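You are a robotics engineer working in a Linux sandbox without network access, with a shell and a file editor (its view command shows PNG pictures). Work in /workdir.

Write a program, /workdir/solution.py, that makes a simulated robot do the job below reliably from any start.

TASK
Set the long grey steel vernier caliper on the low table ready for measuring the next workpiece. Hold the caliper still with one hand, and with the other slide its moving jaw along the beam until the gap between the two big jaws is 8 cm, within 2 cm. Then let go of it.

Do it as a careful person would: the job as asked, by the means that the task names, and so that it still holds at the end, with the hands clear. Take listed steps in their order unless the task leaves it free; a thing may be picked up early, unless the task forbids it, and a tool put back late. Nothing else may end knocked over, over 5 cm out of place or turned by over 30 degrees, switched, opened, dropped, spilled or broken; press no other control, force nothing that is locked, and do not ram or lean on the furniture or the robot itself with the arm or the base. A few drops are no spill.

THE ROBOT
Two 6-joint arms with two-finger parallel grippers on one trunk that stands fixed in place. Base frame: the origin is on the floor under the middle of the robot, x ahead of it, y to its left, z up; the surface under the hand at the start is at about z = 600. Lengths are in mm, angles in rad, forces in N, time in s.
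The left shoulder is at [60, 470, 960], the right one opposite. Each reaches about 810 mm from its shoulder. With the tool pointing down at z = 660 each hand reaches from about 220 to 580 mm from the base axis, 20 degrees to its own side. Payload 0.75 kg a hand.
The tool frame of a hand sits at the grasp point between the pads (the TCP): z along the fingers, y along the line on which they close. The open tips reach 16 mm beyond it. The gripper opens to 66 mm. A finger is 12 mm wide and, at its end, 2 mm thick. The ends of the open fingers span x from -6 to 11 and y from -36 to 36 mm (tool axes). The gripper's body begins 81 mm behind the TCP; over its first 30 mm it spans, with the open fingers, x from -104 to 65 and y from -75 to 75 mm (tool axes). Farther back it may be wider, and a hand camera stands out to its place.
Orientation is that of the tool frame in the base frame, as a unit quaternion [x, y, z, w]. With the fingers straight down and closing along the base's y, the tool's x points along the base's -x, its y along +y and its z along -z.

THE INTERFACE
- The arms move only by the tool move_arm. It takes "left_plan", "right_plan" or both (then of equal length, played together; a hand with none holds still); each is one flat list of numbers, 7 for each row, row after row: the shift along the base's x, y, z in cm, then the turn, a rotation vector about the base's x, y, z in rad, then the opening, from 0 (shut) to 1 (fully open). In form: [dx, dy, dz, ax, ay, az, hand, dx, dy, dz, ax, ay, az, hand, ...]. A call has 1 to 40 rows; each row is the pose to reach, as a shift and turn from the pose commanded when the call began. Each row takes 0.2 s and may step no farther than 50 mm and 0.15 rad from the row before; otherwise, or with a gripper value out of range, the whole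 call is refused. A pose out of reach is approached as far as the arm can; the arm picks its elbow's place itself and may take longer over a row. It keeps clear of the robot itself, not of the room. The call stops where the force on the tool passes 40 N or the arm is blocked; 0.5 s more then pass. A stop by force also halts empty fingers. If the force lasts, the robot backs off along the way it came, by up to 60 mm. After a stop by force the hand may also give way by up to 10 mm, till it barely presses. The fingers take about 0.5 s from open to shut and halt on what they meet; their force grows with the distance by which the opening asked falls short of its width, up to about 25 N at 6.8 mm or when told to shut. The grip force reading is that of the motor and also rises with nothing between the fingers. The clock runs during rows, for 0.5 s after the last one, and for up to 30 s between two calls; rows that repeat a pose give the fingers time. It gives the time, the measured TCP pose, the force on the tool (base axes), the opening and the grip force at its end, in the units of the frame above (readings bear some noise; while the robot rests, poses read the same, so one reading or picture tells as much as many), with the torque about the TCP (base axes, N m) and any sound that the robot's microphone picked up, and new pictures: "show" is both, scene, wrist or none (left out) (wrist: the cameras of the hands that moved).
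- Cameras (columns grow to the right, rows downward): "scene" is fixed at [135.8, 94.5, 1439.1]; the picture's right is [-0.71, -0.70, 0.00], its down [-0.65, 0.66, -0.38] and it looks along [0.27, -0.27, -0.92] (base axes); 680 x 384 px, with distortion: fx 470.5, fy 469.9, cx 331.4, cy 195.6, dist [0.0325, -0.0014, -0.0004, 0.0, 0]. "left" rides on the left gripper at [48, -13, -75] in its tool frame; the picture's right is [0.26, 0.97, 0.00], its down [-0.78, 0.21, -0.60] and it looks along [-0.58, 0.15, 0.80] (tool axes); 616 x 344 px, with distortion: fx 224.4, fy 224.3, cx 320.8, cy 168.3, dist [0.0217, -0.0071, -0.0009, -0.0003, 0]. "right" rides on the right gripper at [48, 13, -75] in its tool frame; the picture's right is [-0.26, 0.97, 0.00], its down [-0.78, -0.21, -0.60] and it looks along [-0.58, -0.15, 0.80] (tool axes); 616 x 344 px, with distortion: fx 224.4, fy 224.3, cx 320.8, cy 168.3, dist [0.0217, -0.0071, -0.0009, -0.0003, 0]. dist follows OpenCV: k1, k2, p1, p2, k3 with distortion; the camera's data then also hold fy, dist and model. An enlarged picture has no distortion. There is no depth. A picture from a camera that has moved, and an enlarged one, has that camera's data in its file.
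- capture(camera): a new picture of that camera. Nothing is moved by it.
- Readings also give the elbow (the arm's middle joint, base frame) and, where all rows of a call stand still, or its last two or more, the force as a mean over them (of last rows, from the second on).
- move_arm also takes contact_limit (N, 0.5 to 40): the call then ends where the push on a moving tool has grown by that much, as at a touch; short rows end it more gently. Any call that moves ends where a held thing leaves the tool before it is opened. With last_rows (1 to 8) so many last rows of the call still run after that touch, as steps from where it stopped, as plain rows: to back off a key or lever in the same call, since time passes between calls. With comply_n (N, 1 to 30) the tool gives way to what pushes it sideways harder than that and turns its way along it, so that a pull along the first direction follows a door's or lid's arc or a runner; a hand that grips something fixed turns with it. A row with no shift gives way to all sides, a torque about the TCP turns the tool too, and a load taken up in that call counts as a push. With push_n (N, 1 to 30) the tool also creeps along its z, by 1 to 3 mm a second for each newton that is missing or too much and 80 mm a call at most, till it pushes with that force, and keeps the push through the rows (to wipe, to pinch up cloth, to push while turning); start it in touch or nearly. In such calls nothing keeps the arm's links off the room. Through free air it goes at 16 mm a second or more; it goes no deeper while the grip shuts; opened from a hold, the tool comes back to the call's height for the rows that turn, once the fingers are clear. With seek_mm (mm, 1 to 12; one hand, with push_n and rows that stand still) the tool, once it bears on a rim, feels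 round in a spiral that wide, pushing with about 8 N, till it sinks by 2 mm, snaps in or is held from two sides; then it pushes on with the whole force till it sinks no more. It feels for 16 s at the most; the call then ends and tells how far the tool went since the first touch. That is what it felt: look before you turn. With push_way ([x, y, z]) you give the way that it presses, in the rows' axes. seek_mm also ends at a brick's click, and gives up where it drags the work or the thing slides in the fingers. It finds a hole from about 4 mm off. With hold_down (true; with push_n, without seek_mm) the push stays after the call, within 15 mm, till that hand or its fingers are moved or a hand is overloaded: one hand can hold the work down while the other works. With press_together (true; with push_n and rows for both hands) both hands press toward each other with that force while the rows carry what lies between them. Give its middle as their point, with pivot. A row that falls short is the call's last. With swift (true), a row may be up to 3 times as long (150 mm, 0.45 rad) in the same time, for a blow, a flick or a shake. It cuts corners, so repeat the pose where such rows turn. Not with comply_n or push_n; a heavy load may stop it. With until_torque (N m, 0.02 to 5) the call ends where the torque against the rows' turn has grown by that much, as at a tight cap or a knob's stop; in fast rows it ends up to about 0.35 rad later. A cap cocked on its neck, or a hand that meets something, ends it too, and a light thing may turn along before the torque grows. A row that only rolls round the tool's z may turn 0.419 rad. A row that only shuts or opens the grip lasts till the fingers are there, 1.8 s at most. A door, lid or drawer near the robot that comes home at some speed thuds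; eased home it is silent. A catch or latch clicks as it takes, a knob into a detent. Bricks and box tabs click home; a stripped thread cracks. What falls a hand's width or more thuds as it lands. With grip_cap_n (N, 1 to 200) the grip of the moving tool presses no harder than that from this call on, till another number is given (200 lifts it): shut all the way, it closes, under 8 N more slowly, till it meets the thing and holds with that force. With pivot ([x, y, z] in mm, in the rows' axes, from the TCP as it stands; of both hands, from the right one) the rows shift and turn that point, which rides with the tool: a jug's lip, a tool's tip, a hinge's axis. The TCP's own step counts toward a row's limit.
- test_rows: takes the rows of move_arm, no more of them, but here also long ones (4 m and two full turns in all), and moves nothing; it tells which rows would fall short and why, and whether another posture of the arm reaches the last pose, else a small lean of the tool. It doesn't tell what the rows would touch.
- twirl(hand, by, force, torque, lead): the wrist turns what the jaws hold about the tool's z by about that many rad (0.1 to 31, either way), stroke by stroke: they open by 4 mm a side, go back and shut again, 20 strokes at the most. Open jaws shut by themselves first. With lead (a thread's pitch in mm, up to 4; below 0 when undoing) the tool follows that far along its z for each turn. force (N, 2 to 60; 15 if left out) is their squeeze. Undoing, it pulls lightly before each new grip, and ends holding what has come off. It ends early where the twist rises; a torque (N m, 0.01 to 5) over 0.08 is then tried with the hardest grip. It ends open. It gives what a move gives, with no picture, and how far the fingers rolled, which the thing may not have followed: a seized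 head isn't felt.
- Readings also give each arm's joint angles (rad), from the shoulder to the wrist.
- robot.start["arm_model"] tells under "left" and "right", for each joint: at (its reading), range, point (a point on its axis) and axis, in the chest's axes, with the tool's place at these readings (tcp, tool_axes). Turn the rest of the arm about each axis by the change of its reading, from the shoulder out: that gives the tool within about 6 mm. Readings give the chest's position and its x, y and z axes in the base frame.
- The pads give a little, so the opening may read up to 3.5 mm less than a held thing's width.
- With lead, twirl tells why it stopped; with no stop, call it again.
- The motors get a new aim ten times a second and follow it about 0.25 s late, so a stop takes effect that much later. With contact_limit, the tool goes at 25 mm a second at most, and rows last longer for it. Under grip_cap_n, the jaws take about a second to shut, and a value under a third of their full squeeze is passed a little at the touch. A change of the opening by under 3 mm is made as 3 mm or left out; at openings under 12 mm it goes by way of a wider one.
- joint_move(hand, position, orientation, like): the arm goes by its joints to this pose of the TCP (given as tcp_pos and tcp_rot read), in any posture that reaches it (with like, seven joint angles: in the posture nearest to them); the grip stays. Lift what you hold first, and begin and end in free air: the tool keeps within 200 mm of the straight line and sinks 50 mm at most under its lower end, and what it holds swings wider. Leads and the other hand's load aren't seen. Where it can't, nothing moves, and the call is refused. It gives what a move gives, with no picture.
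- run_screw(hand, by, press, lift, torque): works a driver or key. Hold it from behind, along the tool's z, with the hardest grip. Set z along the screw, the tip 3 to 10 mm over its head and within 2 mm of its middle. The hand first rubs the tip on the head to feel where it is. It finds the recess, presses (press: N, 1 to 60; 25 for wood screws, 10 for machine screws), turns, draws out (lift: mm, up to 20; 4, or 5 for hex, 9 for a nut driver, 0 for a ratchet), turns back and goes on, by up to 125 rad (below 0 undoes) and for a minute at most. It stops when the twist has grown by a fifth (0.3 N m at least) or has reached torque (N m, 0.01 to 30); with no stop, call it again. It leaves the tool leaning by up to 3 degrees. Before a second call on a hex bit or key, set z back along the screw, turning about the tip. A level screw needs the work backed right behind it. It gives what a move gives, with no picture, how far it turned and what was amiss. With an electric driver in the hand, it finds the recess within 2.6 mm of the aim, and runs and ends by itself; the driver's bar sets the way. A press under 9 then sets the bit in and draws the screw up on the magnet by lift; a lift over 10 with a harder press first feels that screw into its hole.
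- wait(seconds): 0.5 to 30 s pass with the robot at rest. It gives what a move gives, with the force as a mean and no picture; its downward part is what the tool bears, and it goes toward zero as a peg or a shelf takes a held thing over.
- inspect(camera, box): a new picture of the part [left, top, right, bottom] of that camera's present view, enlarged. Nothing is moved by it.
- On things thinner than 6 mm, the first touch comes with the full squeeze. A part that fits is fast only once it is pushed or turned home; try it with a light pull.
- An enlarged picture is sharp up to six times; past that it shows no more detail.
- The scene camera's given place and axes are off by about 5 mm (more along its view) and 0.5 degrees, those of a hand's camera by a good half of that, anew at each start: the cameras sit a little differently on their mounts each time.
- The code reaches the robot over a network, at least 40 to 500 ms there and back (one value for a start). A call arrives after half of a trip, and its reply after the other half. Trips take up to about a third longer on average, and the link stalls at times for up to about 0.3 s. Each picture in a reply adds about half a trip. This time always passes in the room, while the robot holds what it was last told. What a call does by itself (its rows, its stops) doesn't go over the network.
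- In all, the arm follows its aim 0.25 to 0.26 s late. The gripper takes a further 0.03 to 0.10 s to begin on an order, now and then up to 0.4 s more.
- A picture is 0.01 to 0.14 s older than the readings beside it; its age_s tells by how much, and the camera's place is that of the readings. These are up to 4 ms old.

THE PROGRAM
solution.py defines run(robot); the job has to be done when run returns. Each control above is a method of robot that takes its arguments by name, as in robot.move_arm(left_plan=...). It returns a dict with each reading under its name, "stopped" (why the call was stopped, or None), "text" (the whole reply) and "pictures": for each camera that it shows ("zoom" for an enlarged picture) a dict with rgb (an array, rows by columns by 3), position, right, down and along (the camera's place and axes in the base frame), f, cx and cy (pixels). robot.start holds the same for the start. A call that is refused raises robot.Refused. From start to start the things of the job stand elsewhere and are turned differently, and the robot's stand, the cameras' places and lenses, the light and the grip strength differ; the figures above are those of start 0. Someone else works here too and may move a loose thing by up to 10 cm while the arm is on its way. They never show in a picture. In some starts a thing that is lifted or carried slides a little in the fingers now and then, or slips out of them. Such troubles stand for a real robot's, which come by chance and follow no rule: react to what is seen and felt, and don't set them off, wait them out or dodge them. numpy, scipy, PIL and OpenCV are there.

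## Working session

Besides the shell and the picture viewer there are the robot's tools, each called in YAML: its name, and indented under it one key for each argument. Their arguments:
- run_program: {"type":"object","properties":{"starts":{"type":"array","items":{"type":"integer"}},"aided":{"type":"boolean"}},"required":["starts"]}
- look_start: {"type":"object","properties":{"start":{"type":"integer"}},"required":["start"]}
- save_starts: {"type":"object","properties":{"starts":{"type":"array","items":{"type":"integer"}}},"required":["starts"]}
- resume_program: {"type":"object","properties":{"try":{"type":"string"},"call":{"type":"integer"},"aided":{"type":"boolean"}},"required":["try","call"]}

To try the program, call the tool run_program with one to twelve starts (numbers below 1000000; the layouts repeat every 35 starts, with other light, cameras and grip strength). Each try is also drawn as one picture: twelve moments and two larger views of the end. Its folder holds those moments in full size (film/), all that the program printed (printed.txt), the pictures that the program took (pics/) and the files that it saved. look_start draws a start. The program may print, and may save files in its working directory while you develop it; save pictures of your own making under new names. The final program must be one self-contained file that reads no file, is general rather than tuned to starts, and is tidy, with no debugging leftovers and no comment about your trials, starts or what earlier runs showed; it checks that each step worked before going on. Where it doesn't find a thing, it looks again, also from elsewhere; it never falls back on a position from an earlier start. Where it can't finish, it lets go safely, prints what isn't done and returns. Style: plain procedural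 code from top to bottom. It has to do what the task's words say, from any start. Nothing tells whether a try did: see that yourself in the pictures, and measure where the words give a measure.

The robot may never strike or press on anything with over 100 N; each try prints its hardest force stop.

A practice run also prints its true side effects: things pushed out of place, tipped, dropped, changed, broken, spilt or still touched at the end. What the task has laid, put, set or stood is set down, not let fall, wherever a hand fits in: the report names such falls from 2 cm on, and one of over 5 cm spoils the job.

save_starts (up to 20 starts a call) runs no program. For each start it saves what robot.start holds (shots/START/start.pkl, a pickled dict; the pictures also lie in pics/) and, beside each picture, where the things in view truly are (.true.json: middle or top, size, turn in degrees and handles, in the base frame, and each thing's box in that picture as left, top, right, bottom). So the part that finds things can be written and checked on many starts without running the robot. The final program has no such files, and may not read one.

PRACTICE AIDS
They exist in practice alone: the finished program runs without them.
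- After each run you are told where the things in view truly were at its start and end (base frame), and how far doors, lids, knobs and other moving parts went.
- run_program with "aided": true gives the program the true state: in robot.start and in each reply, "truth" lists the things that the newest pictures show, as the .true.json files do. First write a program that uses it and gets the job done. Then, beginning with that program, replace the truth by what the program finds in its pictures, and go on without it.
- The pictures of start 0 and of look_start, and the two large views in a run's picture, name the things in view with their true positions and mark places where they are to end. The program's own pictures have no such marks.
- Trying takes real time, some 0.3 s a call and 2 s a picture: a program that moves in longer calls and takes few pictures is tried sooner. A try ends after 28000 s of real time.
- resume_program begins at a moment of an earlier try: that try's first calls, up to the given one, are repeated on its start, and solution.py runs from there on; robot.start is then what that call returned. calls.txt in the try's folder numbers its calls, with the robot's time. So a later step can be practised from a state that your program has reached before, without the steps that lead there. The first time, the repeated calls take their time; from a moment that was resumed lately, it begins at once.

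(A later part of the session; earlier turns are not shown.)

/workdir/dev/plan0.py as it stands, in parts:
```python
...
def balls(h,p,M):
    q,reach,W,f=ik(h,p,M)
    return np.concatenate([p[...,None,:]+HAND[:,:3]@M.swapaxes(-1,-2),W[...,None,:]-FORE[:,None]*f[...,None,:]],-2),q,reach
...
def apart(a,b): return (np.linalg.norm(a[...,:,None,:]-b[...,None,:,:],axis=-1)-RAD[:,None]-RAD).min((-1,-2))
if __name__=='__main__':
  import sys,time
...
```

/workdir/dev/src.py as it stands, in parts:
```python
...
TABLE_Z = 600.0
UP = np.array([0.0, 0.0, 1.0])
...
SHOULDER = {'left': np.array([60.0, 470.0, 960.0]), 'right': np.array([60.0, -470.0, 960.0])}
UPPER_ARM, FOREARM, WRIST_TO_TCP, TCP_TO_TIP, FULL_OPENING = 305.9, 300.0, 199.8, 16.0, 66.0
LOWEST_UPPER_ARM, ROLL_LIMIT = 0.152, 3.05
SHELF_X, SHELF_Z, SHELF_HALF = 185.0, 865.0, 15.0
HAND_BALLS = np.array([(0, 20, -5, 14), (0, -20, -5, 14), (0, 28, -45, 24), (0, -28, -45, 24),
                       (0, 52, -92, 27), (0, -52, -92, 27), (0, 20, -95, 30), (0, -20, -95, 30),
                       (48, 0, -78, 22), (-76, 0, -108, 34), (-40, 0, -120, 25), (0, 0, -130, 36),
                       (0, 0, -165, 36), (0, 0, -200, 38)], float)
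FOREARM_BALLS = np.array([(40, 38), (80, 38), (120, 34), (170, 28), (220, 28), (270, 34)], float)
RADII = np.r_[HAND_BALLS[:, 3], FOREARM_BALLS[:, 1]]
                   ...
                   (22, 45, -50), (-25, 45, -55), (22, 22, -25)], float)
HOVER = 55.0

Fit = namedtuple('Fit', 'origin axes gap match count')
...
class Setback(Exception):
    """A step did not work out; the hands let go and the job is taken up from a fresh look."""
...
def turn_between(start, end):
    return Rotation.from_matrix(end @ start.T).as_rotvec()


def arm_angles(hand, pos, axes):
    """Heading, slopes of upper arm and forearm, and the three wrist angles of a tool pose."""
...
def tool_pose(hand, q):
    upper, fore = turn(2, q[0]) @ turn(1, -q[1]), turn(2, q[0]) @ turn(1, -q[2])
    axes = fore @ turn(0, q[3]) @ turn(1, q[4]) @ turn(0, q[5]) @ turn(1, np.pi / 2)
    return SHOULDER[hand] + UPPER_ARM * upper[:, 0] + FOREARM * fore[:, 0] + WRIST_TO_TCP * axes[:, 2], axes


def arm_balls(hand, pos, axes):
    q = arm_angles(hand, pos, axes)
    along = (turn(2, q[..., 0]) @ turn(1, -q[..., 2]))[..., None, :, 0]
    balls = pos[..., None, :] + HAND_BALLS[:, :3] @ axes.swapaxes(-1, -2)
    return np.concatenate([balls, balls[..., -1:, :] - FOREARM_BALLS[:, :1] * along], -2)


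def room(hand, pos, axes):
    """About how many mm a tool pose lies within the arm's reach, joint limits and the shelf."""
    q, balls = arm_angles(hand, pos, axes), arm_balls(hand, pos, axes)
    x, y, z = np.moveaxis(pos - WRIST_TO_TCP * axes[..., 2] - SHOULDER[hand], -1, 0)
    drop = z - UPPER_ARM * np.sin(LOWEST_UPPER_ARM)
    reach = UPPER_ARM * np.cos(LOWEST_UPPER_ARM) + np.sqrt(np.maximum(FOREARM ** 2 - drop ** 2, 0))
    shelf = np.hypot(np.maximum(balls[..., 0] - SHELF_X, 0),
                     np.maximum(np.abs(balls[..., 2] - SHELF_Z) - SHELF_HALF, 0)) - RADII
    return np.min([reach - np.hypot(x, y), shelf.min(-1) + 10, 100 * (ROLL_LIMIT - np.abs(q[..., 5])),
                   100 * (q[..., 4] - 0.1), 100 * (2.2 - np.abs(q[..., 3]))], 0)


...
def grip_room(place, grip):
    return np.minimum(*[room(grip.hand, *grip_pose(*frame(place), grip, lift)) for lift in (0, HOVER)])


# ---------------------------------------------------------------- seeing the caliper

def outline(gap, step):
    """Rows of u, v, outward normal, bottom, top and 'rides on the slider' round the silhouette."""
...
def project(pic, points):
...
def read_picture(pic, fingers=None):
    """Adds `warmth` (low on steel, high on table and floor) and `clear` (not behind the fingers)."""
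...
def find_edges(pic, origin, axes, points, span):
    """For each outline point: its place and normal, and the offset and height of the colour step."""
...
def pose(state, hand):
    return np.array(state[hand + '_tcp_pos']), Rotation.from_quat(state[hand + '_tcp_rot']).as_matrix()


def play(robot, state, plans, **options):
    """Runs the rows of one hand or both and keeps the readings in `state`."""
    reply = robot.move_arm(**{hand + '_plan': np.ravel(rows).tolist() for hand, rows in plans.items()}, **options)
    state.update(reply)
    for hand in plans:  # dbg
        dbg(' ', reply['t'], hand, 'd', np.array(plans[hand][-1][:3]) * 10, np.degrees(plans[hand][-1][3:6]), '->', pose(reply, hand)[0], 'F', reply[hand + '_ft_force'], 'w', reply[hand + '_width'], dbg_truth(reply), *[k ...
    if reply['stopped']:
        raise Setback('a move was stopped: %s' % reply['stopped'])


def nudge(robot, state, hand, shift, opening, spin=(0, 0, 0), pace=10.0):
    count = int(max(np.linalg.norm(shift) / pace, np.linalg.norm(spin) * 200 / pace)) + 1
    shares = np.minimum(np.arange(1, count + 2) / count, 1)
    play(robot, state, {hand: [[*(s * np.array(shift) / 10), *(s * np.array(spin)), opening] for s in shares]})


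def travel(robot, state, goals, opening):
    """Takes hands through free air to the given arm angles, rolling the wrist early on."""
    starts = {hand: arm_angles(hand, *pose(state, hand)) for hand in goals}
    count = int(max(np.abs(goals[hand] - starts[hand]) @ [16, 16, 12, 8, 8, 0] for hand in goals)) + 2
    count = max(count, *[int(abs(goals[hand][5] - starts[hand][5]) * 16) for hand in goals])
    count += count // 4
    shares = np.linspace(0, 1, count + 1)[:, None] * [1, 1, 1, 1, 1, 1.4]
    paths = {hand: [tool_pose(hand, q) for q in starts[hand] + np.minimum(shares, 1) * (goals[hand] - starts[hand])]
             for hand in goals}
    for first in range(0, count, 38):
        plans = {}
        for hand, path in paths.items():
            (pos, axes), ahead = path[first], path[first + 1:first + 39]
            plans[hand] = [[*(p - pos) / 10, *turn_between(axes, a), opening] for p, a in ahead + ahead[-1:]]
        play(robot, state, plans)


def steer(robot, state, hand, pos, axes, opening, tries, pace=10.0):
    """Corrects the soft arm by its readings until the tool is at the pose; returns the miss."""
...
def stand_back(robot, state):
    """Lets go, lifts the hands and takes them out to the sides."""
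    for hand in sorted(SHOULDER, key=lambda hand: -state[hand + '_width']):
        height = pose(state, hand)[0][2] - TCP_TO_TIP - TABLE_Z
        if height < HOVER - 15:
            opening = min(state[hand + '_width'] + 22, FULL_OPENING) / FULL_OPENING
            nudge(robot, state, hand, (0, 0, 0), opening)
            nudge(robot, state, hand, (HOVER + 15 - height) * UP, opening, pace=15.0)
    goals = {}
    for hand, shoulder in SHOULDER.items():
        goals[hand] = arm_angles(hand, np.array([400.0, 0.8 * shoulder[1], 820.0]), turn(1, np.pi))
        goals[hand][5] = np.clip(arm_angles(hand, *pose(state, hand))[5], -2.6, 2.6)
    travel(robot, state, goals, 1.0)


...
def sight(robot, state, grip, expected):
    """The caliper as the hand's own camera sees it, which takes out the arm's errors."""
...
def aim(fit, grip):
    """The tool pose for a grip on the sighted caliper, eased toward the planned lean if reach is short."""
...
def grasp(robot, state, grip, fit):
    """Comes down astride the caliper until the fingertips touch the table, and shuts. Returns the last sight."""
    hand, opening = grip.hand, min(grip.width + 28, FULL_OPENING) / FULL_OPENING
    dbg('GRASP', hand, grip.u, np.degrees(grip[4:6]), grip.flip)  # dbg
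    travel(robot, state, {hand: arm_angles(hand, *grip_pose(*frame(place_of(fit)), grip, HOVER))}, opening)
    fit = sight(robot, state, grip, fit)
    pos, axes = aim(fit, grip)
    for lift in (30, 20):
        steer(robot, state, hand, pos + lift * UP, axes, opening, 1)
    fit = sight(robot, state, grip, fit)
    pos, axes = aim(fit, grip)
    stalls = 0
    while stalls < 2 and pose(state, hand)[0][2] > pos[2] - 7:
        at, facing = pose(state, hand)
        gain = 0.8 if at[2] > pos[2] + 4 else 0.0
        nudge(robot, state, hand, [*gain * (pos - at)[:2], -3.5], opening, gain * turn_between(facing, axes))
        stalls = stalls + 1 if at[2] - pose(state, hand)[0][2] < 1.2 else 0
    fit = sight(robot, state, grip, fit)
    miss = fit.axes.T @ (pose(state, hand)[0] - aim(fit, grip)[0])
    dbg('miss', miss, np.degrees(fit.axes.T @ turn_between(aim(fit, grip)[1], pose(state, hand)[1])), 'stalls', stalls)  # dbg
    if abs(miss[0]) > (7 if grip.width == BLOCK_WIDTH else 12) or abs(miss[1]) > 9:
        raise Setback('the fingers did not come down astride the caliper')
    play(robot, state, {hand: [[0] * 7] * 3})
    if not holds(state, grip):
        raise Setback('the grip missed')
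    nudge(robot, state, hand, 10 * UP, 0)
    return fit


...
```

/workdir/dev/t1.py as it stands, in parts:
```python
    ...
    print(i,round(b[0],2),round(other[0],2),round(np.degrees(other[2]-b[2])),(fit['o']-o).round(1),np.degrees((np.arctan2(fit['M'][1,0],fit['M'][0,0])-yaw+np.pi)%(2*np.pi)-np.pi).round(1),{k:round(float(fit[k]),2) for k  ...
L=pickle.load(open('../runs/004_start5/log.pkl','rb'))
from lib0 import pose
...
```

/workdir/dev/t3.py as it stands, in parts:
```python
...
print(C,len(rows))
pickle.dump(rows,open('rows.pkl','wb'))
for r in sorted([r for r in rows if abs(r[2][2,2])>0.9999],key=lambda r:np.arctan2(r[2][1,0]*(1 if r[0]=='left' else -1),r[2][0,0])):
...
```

```bash
cd /workdir/dev; cat > t4.py <<'E'
from src import *
from scipy.optimize import least_squares
rows=pickle.load(open('rows.pkl','rb'))
P=np.array([r[1] for r in rows]); A=np.array([r[2] for r in rows])
def dist(balls,X,Z0,Z1):
    c=P[:,None]+balls[:,:3]@A.swapaxes(-1,-2)
    return (np.hypot(np.maximum(c[...,0]-X,0),np.maximum(np.maximum(Z0-c[...,2],c[...,2]-Z1),0))-balls[:,3])
for Z0 in (760,780,790,800,820):
    r=least_squares(lambda p:dist(HAND_BALLS,p[0],p[1],880).min(1),[170,Z0],loss='soft_l1',f_scale=4)
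    print(r.x,np.percentile(r.fun,[1,10,50,90,99]).round())
def unpack(p):
    B=HAND_BALLS.copy()
    B[4]=[p[2],p[3],p[4],p[5]];B[5]=B[4]*[1,-1,1,1]
    B[9]=[p[6],0,p[7],p[8]]
    B[11]=[p[9],0,p[10],p[11]];B[12]=[p[12],0,-165,p[13]];B[13]=[p[14],0,-200,p[15]]
    B[8]=[p[16],0,p[17],p[18]]
    return B
p0=np.array([170,790,0,52,-92,27,-76,-108,34,0,-130,36,0,36,0,38,48,-78,22.])
r=least_squares(lambda p:np.r_[dist(unpack(p),p[0],p[1],880).min(1),(p-p0)[2:]*0.3],p0,loss='soft_l1',f_scale=4)
print(r.x.round(),np.percentile(r.fun[:len(P)],[0,1,10,50,90,99,100]).round())
print(unpack(r.x).round())
res=r.fun[:len(P)]; k=dist(unpack(r.x),r.x[0],r.x[1],880).argmin(1)
for i in np.argsort(-abs(res))[:15]: print(rows[i][0],P[i].round(),A[i][:,0].round(2),A[i][:,2].round(2),rows[i][3],res[i].round(),k[i])
E
python3 t4.py
```

```text
[168.01275827 765.24339423] [-14. -10.   1.   6.  10.]
[168.01275997 765.24340799] [-14. -10.   1.   6.  10.]
[168.01276948 765.2434846 ] [-14. -10.   1.   6.  10.]
[168.01280942 765.24380666] [-14. -10.   1.   6.  10.]
[168.01280879 765.24380162] [-14. -10.   1.   6.  10.]
[ 168.  769.    3.   53.  -88.   31.  -86. -119.   32.   -2. -135.   30.
    6.   28.    7.   32.   50.  -81.   21.] [-12. -10.  -4.   0.   5.   9.  15.]
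[[   0.   20.   -5.   14.]
 [   0.  -20.   -5.   14.]
 [   0.   28.  -45.   24.]
 [   0.  -28.  -45.   24.]
 [   3.   53.  -88.   31.]
 [   3.  -53.  -88.   31.]
 [   0.   20.  -95.   30.]
 [   0.  -20.  -95.   30.]
 [  50.    0.  -81.   21.]
 [ -86.    0. -119.   32.]
 [ -40.    0. -120.   25.]
 [  -2.    0. -135.   30.]
 [   6.    0. -165.   28.]
 [   7.    0. -200.   32.]]
right [272.   9. 616.] [-0.91 -0.32 -0.26] [ 0.26  0.06 -0.96] 0.25 15.0 13
left [262. 202. 680.] [-0.25  0.96 -0.15] [ 0.37 -0.05 -0.93] 0.68 -12.0 13
left [218. 192. 650.] [-0.28  0.96  0.1 ] [ 0.14  0.14 -0.98] 0.25 -11.0 13
left [252. 100. 680.] [-0.87  0.4  -0.29] [ 0.29 -0.06 -0.96] 1.0 -10.0 13
left [192. 187. 650.] [-0.46  0.88 -0.12] [-0.   -0.13 -0.99] 0.25 -10.0 13
left [208. 200. 616.] [-0.45 -0.89  0.02] [-0.02 -0.01 -1.  ] 0.68 10.0 13
right [248.  20. 650.] [-0.74 -0.62 -0.26] [ 0.26  0.09 -0.96] 0.68 -9.0 13
left [188. 229. 650.] [-0.52  0.86 -0.01] [-0.03 -0.04 -1.  ] 0.68 -9.0 13
left [188. 218. 616.] [-0.52 -0.85 -0.02] [-0.12  0.1  -0.99] 0.68 9.0 13
left [228.  43. 616.] [-0.01 -1.   -0.02] [ 0.1   0.02 -1.  ] 0.25 9.0 13
left [182. 134. 616.] [-0.57 -0.82  0.  ] [-0.15  0.11 -0.98] 1.0 9.0 12
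left [192. 212. 650.] [ 0.02  1.   -0.  ] [-0. -0. -1.] 0.68 -9.0 9
left [188. 246. 616.] [ 0.84 -0.53  0.1 ] [-0.09 -0.31 -0.95] 0.68 9.0 11
right [ 182. -172.  650.] [-0.96 -0.26  0.05] [-0.08  0.11 -0.99] 1.0 -8.0 13
left [202.  67. 616.] [ 0.97 -0.21  0.12] [ 0.01 -0.43 -0.9 ] 1.0 8.0 13
```

```bash
cd /workdir/dev; cat > show.py <<'E'
import sys
from src import *
def overlay(pic,fit,scale=1.0,mask=None):
    im=np.ascontiguousarray((255*(pic['rgb'][...,::-1]/255.)**0.65).astype(np.uint8))
    if scale!=1: im=cv2.resize(im,None,fx=scale,fy=scale,interpolation=cv2.INTER_CUBIC)
    if fit is not None:
        pts=outline(fit.gap,3.0)
        places,normals,off,h,seen=find_edges(mask,fit.origin,fit.axes,pts,2)
        px=(project(pic,places)+0.5)*scale-0.5
        good=seen&(h>0.1)&(abs(off)<1.6)
        for p,s,g in zip(px,seen,good):
            if abs(p).max()<5000: cv2.circle(im,tuple(np.rint(p).astype(int)),1,(0,255,0) if g else (0,0,255) if s else (255,100,0),-1)
    return im
if __name__=='__main__':
    L=pickle.load(open(sys.argv[1]+'/log.pkl','rb')); ims=[]
    for i,e in enumerate(L):
        if e[0] in SHOULDER:
            fit=Fit(*L[i+1][3]) if i+1<len(L) and L[i+1][0]=='fit' else None
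            im=overlay(e[1],fit,1,read_picture(e[1],(*e[2],e[3])))
            cv2.putText(im,'%d %s %s'%(len(ims),e[0],'' if fit is None else '%.2f'%fit.match),(5,20),0,0.6,(0,255,255),2)
            ims.append(im)
    print(len(ims))
    sel=[int(a) for a in sys.argv[2:]] or range(min(len(ims),9))
    ims=[ims[k] for k in sel if k<len(ims)]
    while len(ims)%3: ims.append(ims[0]*0)
    cv2.imwrite('a.png',np.vstack([np.hstack(ims[r:r+3]) for r in range(0,len(ims),3)]))
E
python3 show.py ../runs/006_start4 0 1 2 3 4 5
```

```text
43
```

View /workdir/dev/a.png

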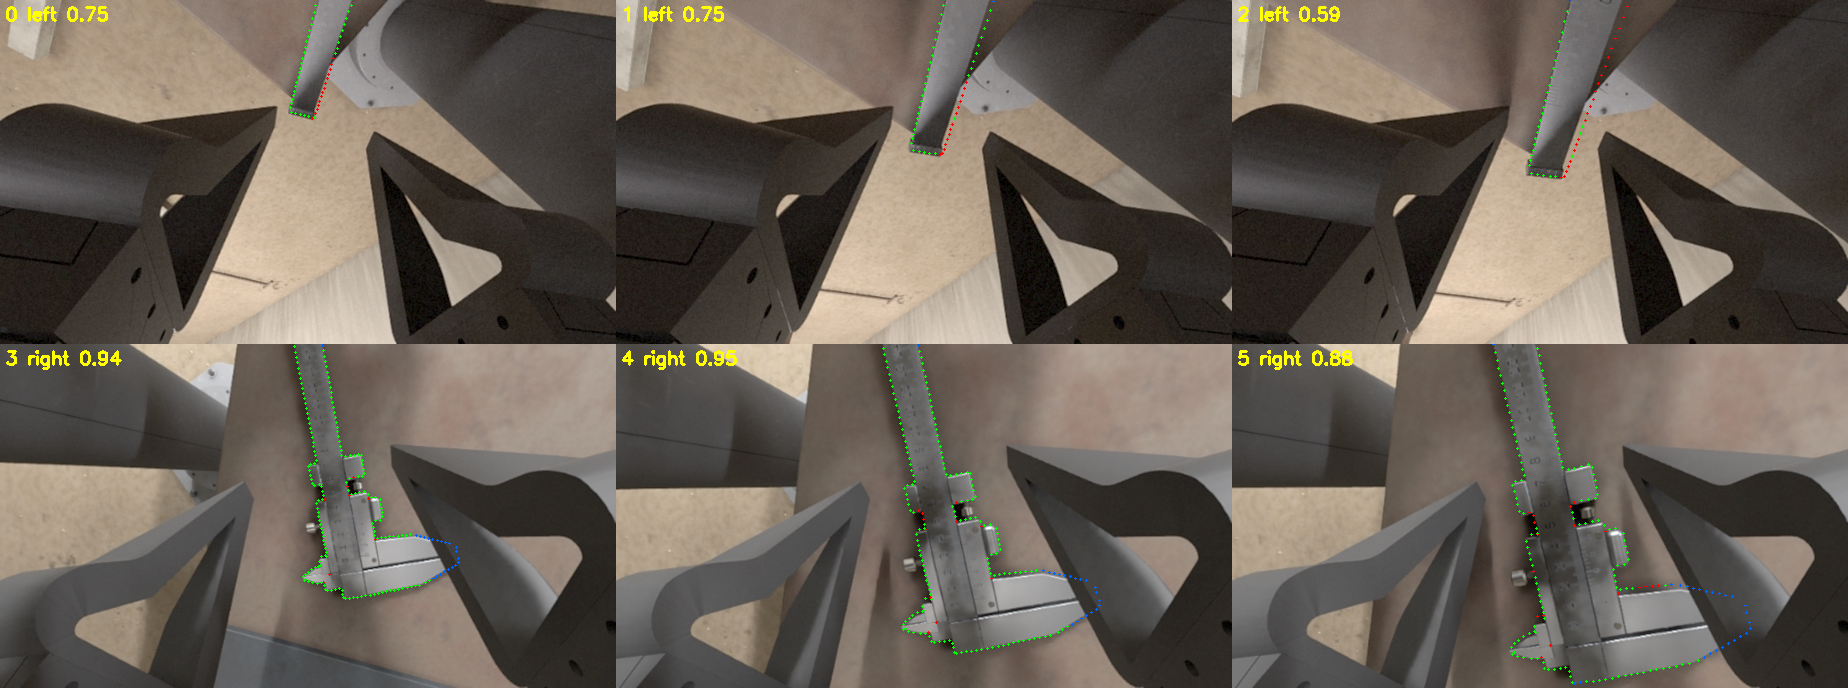

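```bash
cd /workdir/dev; python3 - <<'E'
s=open('src.py').read()
def rep(a,b):
    global s
    assert s.count(a)==1,(s.count(a),a)
    s=s.replace(a,b)
rep("SHELF_X, SHELF_Z, SHELF_HALF = 185.0, 865.0, 15.0","SHELF_X, SHELF_BOTTOM = 172.0, 768.0")
rep("(0, 52, -92, 27), (0, -52, -92, 27)","(0, 53, -90, 29), (0, -53, -90, 29)")
rep("(-76, 0, -108, 34)","(-84, 0, -117, 32)")
rep("""(0, 0, -130, 36),
                       (0, 0, -165, 36), (0, 0, -200, 38)]""","""(0, 0, -130, 34),
                       (0, 0, -165, 32), (0, 0, -200, 35)]""")
rep("HOVER = 55.0","LOW, HOVER = 22.0, 50.0    # heights of the fingertips: just clear of the caliper, and for a first look")
rep('''def room(hand, pos, axes):
    """About how many mm a tool pose lies within the arm's reach, joint limits and the shelf."""
    q, balls = arm_angles(hand, pos, axes), arm_balls(hand, pos, axes)
''','''def shelf_room(pos, axes):
    balls = pos[..., None, :] + HAND_BALLS[:, :3] @ axes.swapaxes(-1, -2)
    gaps = np.hypot(np.maximum(balls[..., 0] - SHELF_X, 0), np.maximum(SHELF_BOTTOM - balls[..., 2], 0))
    return (gaps - HAND_BALLS[:, 3]).min(-1)


def off_shelf(pos, axes):
    """The tool pose, moved ahead as far as it takes to clear the shelf."""
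    for _ in range(5):
        pos = pos + [max(12 - shelf_room(pos, axes), 0), 0, 0]
    return pos, axes


def room(hand, pos, axes):
    """About how many mm a tool pose lies within the arm's reach, joint limits and the shelf."""
    q = arm_angles(hand, pos, axes)
''')
rep('''    shelf = np.hypot(np.maximum(balls[..., 0] - SHELF_X, 0),
                     np.maximum(np.abs(balls[..., 2] - SHELF_Z) - SHELF_HALF, 0)) - RADII
    return np.min([reach - np.hypot(x, y), shelf.min(-1) + 10,''','''    return np.min([reach - np.hypot(x, y), shelf_room(pos, axes),''')
rep("for lift in (0, HOVER)])\n\n\n# ---","for lift in (0, LOW)])\n\n\n# ---")
rep('''    paths = {hand: [tool_pose(hand, q) for q in starts[hand] + np.minimum(shares, 1) * (goals[hand] - starts[hand])]
             for hand in goals}
''','''    paths = {}
    for hand, start in starts.items():
        poses = [tool_pose(hand, q) for q in start + np.minimum(shares, 1) * (goals[hand] - start)]
        paths[hand] = poses[:1] + [off_shelf(*p) for p in poses[1:]]
''')
rep('''        raise Setback('a move was stopped: %s' % reply['stopped'])
''','''        raise Setback('a move was stopped: %s' % reply['stopped'])
    if 'out of reach' in reply['text']:
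        raise Setback('a pose was out of reach')
''')
rep('''        height = pose(state, hand)[0][2] - TCP_TO_TIP - TABLE_Z
        if height < HOVER - 15:
            opening = min(state[hand + '_width'] + 22, FULL_OPENING) / FULL_OPENING
            nudge(robot, state, hand, (0, 0, 0), opening)
            nudge(robot, state, hand, (HOVER + 15 - height) * UP, opening, pace=15.0)
''','''        pos, axes = pose(state, hand)
        if pos[2] < TABLE_Z + TCP_TO_TIP + HOVER - 10:
            opening = min(state[hand + '_width'] + 26, FULL_OPENING) / FULL_OPENING
            nudge(robot, state, hand, (0, 0, 0), opening)
            for lift in (LOW + 8, HOVER + 5):
                above = np.r_[pos[:2], max(TABLE_Z + TCP_TO_TIP + lift, pos[2])]
                steer(robot, state, hand, *(off_shelf(above, axes) if lift > HOVER else (above, axes)), opening, 1)
''')
rep('''    for lift in (30, 20):
        steer(robot, state, hand, pos + lift * UP, axes, opening, 1)
    fit = sight(robot, state, grip, fit)
    pos, axes = aim(fit, grip)
    stalls = 0
    while stalls < 2 and pose(state, hand)[0][2] > pos[2] - 7:
        at, facing = pose(state, hand)
        gain = 0.8 if at[2] > pos[2] + 4 else 0.0
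        nudge(robot, state, hand, [*gain * (pos - at)[:2], -3.5], opening, gain * turn_between(facing, axes))
        stalls = stalls + 1 if at[2] - pose(state, hand)[0][2] < 1.2 else 0
''','''    for lift in (LOW + 5, LOW - 4):
        steer(robot, state, hand, pos + lift * UP, axes, opening, 1)
    fit = sight(robot, state, grip, fit)
    pos, axes = aim(fit, grip)
    stalls, pushes = 0, []
    while stalls < 2 and pose(state, hand)[0][2] > pos[2] - 6:
        at, facing = pose(state, hand)
        pushes.append(state[hand + '_ft_force'][2])
        gain, step = (0.8, 3.5) if at[2] > pos[2] + 6.5 else (0.0, 2.0)
        nudge(robot, state, hand, [*gain * (pos - at)[:2], -step], opening, gain * turn_between(facing, axes))
        stalls = stalls + 1 if at[2] - pose(state, hand)[0][2] < 0.5 * step else 0
        if stalls and state[hand + '_ft_force'][2] > np.median(pushes) + 4:
            break
''')
rep("nudge(robot, state, hand, 10 * UP, 0)","nudge(robot, state, hand, 6 * UP, 0)")
open('src.py','w').write(s)
E
python3 t2.py
```

```text
3.9999999999999716
3.9999999999999716
3.9999999999999716
0 0.64 4 NONE 2.1 0.6
1 0.91 5 ('static', [('l', 289, 20.0, 7.0, 1), ('r', 94, -10.0, 0.0, 0)], array([4.])) 1.9 0.0
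2 0.87 3 NONE 2.2 0.4
3 0.85 3 ('shift', ('l', 145, 0.0, 0.0, 0), 64, -20, [('l', 289, 0.0, 0.0, 1), ('r', 94, -30.0, 0.0, 0)], 'back', (('r', 65, -12.0, 0.0, 0), 0)) 1.9 1.3
4 0.85 5 ('static', [('l', 289, 0.0, 7.0, 1), ('r', 94, -30.0, -4.0, 0)], array([-3.])) 2.0 0.0
5 0.95 4 ('shift', ('l', 185, 12.0, 0.0, 0), 57, 10, [('l', 289, 0.0, 0.0, 1), ('r', 94, -30.0, 0.0, 0)], 'back', (('r', 45, 0.0, 0.0, 0), 0)) 1.9 1.9
6 0.85 4 ('shift', ('l', 165, 12.0, 0.0, 0), 67, -30, [('l', 289, 0.0, 7.0, 1), ('r', 94, -30.0, 0.0, 0)], 'back', (('r', 65, 0.0, 0.0, 0), 0)) 2.0 1.6
7 0.79 2 ('shift', ('r', 125, -12.0, 0.0, 0), 99, -50, [('l', 289, 0.0, 7.0, 1), ('r', 94, -30.0, 0.0, 0)], 'back', (('r', 65, 0.0, 0.0, 0), 0)) 1.9 1.3
8 0.9 3 ('shift', ('r', 125, -12.0, 0.0, 0), 149, -60, [('l', 289, 10.0, -7.0, 1), ('r', 94, -20.0, -4.0, 0)], 'back', (('r', 65, 0.0, 0.0, 0), 0)) 2.0 1.5
9 0.96 2 ('shift', ('l', 125, 12.0, 0.0, 0), 77, 10, [('l', 289, 0.0, 0.0, 1), ('r', 94, -30.0, 0.0, 0)], 'back', (('l', 205, 0.0, 0.0, 0), 0)) 1.9 1.6
10 0.82 3 ('shift', ('r', 145, 12.0, -5.0, 0), 166, 90, [('r', 289, 0.0, -7.0, 1), ('l', 94, -30.0, 0.0, 0)], 'back', (('r', 225, 0.0, 0.0, 0), 10)) 2.1 1.3
11 0.83 3 ('shift', ('l', 165, 0.0, 0.0, 0), 144, 80, [('r', 289, 10.0, -7.0, 1), ('l', 94, -20.0, 0.0, 0)], 'back', (('l', 205, -12.0, 0.0, 0), 0)) 2.1 1.4
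12 0.97 2 ('shift', ('r', 125, 0.0, 0.0, 0), 97, -40, [('l', 289, 0.0, 7.0, 1), ('r', 94, -30.0, 0.0, 0)], 'back', (('r', 65, 12.0, 0.0, 0), 0)) 2.0 1.6
13 0.83 5 ('shift', ('l', 125, 12.0, 0.0, 0), 75, -30, [('l', 289, 0.0, 0.0, 1), ('r', 94, -30.0, 0.0, 0)], 'back', (('l', 205, 0.0, 0.0, 0), 0)) 2.0 1.6
14 0.94 4 ('shift', ('l', 125, 12.0, 0.0, 0), 57, 20, [('l', 289, 0.0, 0.0, 1), ('r', 94, -30.0, 0.0, 0)], 'back', (('r', 65, -12.0, 0.0, 0), 0)) 1.9 1.3
15 0.89 3 ('shift', ('l', 125, 12.0, 0.0, 0), 137, -70, [('l', 289, 0.0, 7.0, 1), ('r', 94, -30.0, 0.0, 0)], 'back', (('l', 205, 0.0, 0.0, 0), 0)) 2.0 1.4
16 0.92 4 ('shift', ('l', 285, 12.0, 0.0, 0), 60, 0, [('l', 289, 0.0, 0.0, 1), ('r', 94, -30.0, 0.0, 0)], 'back', (('r', 45, 0.0, 0.0, 0), 0)) 1.9 1.5
17 0.84 4 ('shift', ('r', 125, 0.0, -5.0, 0), 103, -50, [('l', 289, 0.0, 0.0, 1), ('r', 94, -30.0, 0.0, 0)], 'back', (('l', 225, 0.0, 0.0, 0), 0)) 1.8 1.5
18 0.95 4 ('shift', ('l', 145, 12.0, 0.0, 0), 66, -10, [('l', 289, 0.0, 0.0, 1), ('r', 94, -30.0, 0.0, 0)], 'back', (('l', 205, 0.0, 0.0, 0), 0)) 1.8 1.5
19 0.98 3 ('shift', ('l', 165, 12.0, 0.0, 0), 92, -50, [('l', 289, 0.0, 0.0, 1), ('r', 94, -30.0, 0.0, 0)], 'back', (('l', 205, 0.0, 0.0, 0), 0)) 1.9 1.4
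```

View /workdir/dev/a.png

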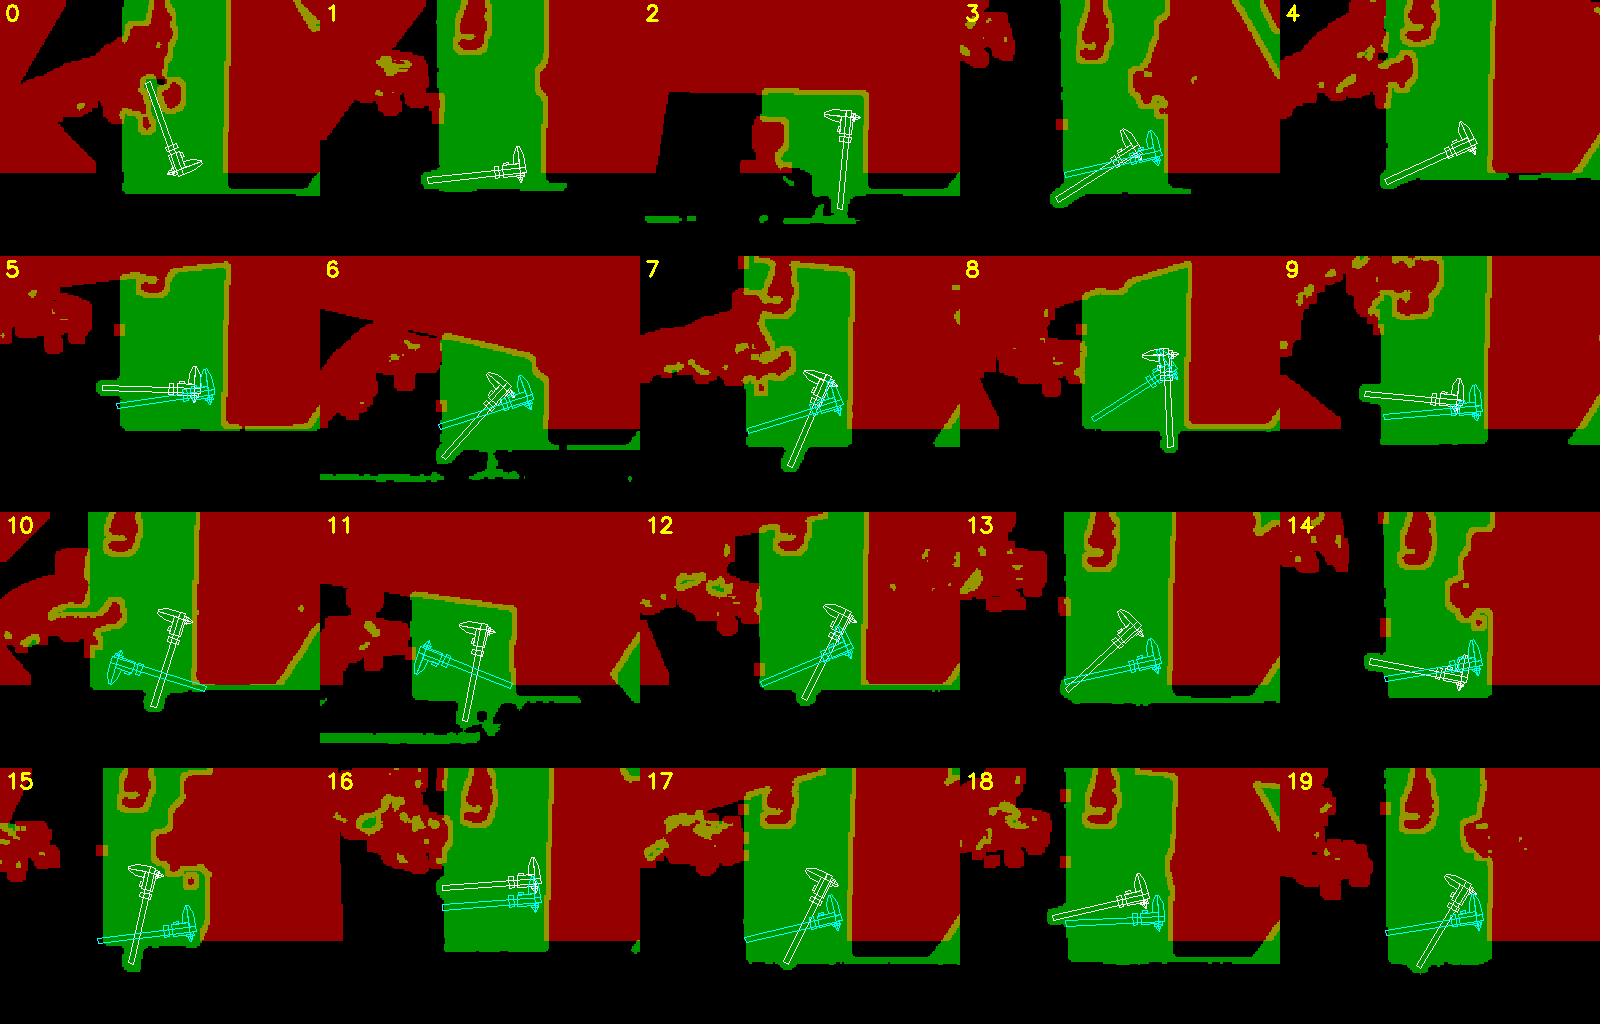

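```bash
cd /workdir; cp dev/src.py solution.py
```

```text
(no output)
```

run_program:
  starts: [4,5]
  aided: true

```text
start 4: the program ran to its end; ended at 81 s after 52 calls; force stops 0; side effects: none; picture: runs/008_start4/film.png
truly, at the start (base frame, mm): long vernier caliper middle [315.0, 42.0, 604.0], turned 115.0 degrees; long vernier caliper slider middle [358.0, -54.0, 603.0], slid to 2.0 (shut 0.0, open 200.0); dark steel plate middle [595.0, -363.0, 603.0], turned 90.0 degrees; pipe wrench middle [830.0, 55.0, 615.0], turned 176.0 degrees
truly, at the end (base frame, mm): long vernier caliper middle [316.0, 44.0, 604.0], turned 115.0 degrees; long vernier caliper slider middle [327.0, 18.0, 603.0], slid to 78.9 (shut 0.0, open 200.0); dark steel plate middle [595.0, -363.0, 603.0], turned 90.0 degrees; long vernier caliper lock screw middle [288.0, 8.0, 605.0], turned to 0.0 degrees (shut 0.0, open 90.0)
truly, parts that move: long vernier caliper slider slides from 0 (shut) to 200 (open) mm: 2 at the start, 2 to 78.9 on the way, 78.9 at the end; long vernier caliper lock screw turns from 0 (shut) to 90 (open) degrees: 0 at the start, 0 to 0 on the way, 0 at the end

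      56.6 right d [-9.1 24.9  0. ] [ 0.6 -0.2  0.1] -> [313.3  14.  619.3] F [-9.5, -15.9, 9.7] w 35.3 ('TRUE', [359.0, -107.0], 114.0, 'tilt', 0, [600.0, 608.0], 41.3) 
      58.2 right d [-5.3 17.9  0.5] [ 0.2  0.  -0. ] -> [306.3  33.3 619.5] F [-12.9, -17.9, 12.4] w 35.3 ('TRUE', [364.0, -105.0], 115.0, 'tilt', 1, [600.0, 608.0], 61.3) 
      59.6 right d [-5.6 16.6  0.3] [-0.4  0.2 -0.3] -> [300.2  50.5 619.9] F [-13.6, -19.2, 13.0] w 35.0 ('TRUE', [365.0, -104.0], 115.0, 'tilt', 0, [600.0, 608.0], 78.8) 
      61.2 right d [0. 0. 0.] [0. 0. 0.] -> [303.1  51.1 620.5] F [-4.8, -7.6, 7.7] w 61.1 ('TRUE', [365.0, -104.0], 115.0, 'tilt', 0, [600.0, 608.0], 78.9) 
      62.6 right d [-2.9 -0.6 25.5] [-0.4  0.1  0.5] -> [298.8  44.9 628. ] F [8.9, 14.8, -15.8] w 61.1 ('TRUE', [365.0, -104.0], 115.0, 'tilt', 0, [600.0, 608.0], 78.9) 
      64.4 right d [ 1.4  5.6 43. ] [ 1.2 -0.8  0.8] -> [301.5  51.6 669.7] F [10.1, 15.4, -15.1] w 61.1 ('TRUE', [364.0, -104.0], 115.0, 'tilt', 0, [600.0, 608.0], 78.9) 
      65.7 left d [0. 0. 0.] [0. 0. 0.] -> [241.2 156.1 618.2] F [-1.4, -6.9, 1.2] w 41.5 ('TRUE', [364.0, -104.0], 115.0, 'tilt', 0, [600.0, 607.0], 78.9) 
      67.1 left d [ 5.7  2.9 27.8] [ 0.1 -0.1  0.6] -> [248.7 162.9 638.8] F [4.2, -7.0, -13.3] w 42.5 ('TRUE', [364.0, -104.0], 115.0, 'tilt', 0, [600.0, 607.0], 78.9) 
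      68.7 left d [ 1.8 -3.9 32.2] [-0.5 -0.3  0. ] -> [252.4 158.4 671.3] F [5.6, -7.6, -12.0] w 42.5 ('TRUE', [364.0, -104.0], 115.0, 'tilt', 0, [600.0, 607.0], 78.9) 
      77.1 left d [143.  191.3 135.4] [ 2.7 -6.  19.6] -> [396.4 342.8 808. ] F [11.2, -5.1, -7.8] w 66.0 ('TRUE', [364.0, -104.0], 115.0, 'tilt', 0, [600.0, 607.0], 78.9) 
      77.1 right d [ 111.6 -385.9  138.8] [-26.1  -6.8  -5.3] -> [ 415.  -321.8  823.7] F [13.6, 5.7, -7.8] w 66.0 ('TRUE', [364.0, -104.0], 115.0, 'tilt', 0, [600.0, 607.0], 78.9) 
      78.7 left d [ 4.6 26.3 13.3] [ 0.9 -0.6  2.6] -> [400.1 369.4 821. ] F [6.1, -3.3, -7.1] w 66.0 ('TRUE', [364.0, -104.0], 115.0, 'tilt', 0, [600.0, 607.0], 78.9) 
      78.7 right d [-11.9 -41.5  10.8] [-3.2  0.3 -1. ] -> [ 403.6 -362.6  837.1] F [15.3, 5.6, -7.2] w 66.0 ('TRUE', [364.0, -104.0], 115.0, 'tilt', 0, [600.0, 607.0], 78.9) 
    scene ([360.2, -110.3, 600.7], [114.6, 0.0, -0.0], 'gap 83.4 match 0.77 n 401')
    zoom ([359.9, -108.9, 602.3], [115.0, 0.1, -0.0], 'gap 80.3 match 0.97 n 507') ('TRUE', [364.0, -104.0], 115.0, 'tilt', 0, [600.0, 607.0], 78.9)
gap 80.33218395768863 from home 2.3705408426630936

start 5: the program ran to its end; ended at 309 s after 188 calls; force stops 4, the hardest at 42 N; side effects: none; picture: runs/008_start5/film.png
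truly, at the start (base frame, mm): long vernier caliper middle [392.0, 26.0, 604.0], turned 88.0 degrees; long vernier caliper slider middle [387.0, -79.0, 603.0], slid to 2.0 (shut 0.0, open 200.0); dark steel plate middle [595.0, -413.0, 603.0], turned 90.0 degrees; long vernier caliper lock screw middle [348.0, -70.0, 605.0], turned to 0.0 degrees (shut 0.0, open 90.0)
truly, at the end (base frame, mm): long vernier caliper middle [279.0, -33.0, 604.0], turned 127.0 degrees; long vernier caliper slider middle [295.0, -57.0, 603.0], slid to 78.1 (shut 0.0, open 200.0); dark steel plate middle [595.0, -413.0, 603.0], turned 90.0 degrees; long vernier caliper lock screw middle [259.0, -75.0, 605.0], turned to 0.0 degrees (shut 0.0, open 90.0)
truly, parts that move: long vernier caliper slider slides from 0 (shut) to 200 (open) mm: 2 at the start, 1.8 to 78.1 on the way, 78.1 at the end; long vernier caliper lock screw turns from 0 (shut) to 90 (open) degrees: 0 at the start, 0 to 0 on the way, 0 at the end
.3  616.6] F [-6.1, -9.0, 9.5] w 44.9 ('TRUE', [322.0, -166.0], 110.0, 'tilt', 0, [600.0, 607.0], 78.1) 
      288.5 right d [ 0.  0. -2.] [ 0. -0.  0.] -> [ 292.8 -105.5  615.8] F [-7.5, -12.3, 13.0] w 44.5 ('TRUE', [322.0, -166.0], 110.0, 'tilt', 0, [600.0, 607.0], 78.1) 
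    sight ([317.7, -164.5, 597.5], [111.3, -2.1, -1.1], 'gap 80.5 match 0.92 n 180')
    miss [-0.9  1.1  1.2] [ 1.4  0.2 -0.2] stalls 2
      290.0 right d [0 0 0] [0. 0. 0.] -> [ 294.5 -104.1  615.3] F [-7.1, -11.6, 10.2] w 16.7 ('TRUE', [317.0, -167.0], 109.0, 'tilt', 0, [600.0, 607.0], 78.0) 
      290.9 right d [0. 0. 6.] [0. 0. 0.] -> [ 293.8 -104.6  615.5] F [0.1, 0.6, -2.0] w 16.7 ('TRUE', [320.0, -167.0], 110.0, 'tilt', 0, [600.0, 607.0], 78.0) 
      292.9 right d [10.3 -5.9  1. ] [0.  0.  8.6] -> [ 299.8 -110.1  615.8] F [5.3, 11.5, -3.8] w 16.7 ('TRUE', [333.0, -169.0], 119.0, 'tilt', 0, [600.0, 607.0], 78.1) 
      294.7 right d [14.  -4.5  0.7] [ 0.1 -0.2  8.1] -> [ 312.5 -118.6  615.8] F [-7.6, -9.0, 2.1] w 16.7 ('TRUE', [353.0, -173.0], 127.0, 'tilt', 0, [600.0, 608.0], 78.1) 
      295.6 right d [1.3 4.  0.7] [ 0.2 -0.2  0.3] -> [ 316.5 -113.5  618.8] F [-7.9, -11.9, 5.0] w 16.7 ('TRUE', [356.0, -168.0], 127.0, 'tilt', 2, [596.0, 612.0], 78.1) 
    after ([361.4, -158.4, 599.9], [129.9, -0.0, -0.8], 'gap 78.7 match 0.31 n 32') [ 367.9 -161.5  127.3]
      296.9 right d [0. 0. 0.] [0. 0. 0.] -> [ 316.8 -113.   618.8] F [-1.5, -1.7, 2.6] w 42.6 ('TRUE', [356.0, -168.0], 127.0, 'tilt', 0, [600.0, 607.0], 78.1) 
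      298.3 right d [-0.3 -0.5 27.2] [-0.1  0.  -0. ] -> [ 313.3 -118.1  632. ] F [7.5, 10.4, -14.2] w 42.6 ('TRUE', [356.0, -168.0], 127.0, 'tilt', 0, [600.0, 607.0], 78.1) 
      299.8 right d [ 3.2  4.6 39. ] [ 0.6 -0.3  0. ] -> [ 317.5 -112.1  671.7] F [6.3, 7.2, -12.5] w 42.6 ('TRUE', [356.0, -168.0], 127.0, 'tilt', 0, [600.0, 607.0], 78.1) 
      306.8 left d [-1.4  1.  -0.8] [0.1 0.3 0. ] -> [399.9 376.  820.4] F [5.2, -0.7, 2.9] w 65.7 ('TRUE', [356.0, -168.0], 127.0, 'tilt', 0, [600.0, 607.0], 78.1) 
      306.8 right d [  82.5 -263.9  148.3] [  0.    0.5 -39.3] -> [ 404.3 -365.2  827.2] F [10.8, 4.1, -7.0] w 65.7 ('TRUE', [356.0, -168.0], 127.0, 'tilt', 0, [600.0, 607.0], 78.1) 
    scene ([366.9, -167.4, 600.4], [126.5, 0.1, -0.0], 'gap 78.8 match 0.76 n 393')
    zoom ([366.7, -166.3, 601.8], [127.1, 0.1, -0.0], 'gap 78.8 match 0.84 n 441') ('TRUE', [356.0, -168.0], 127.0, 'tilt', 0, [600.0, 607.0], 78.1)
gap 78.84086174610006 from home 4.54663942804197
```

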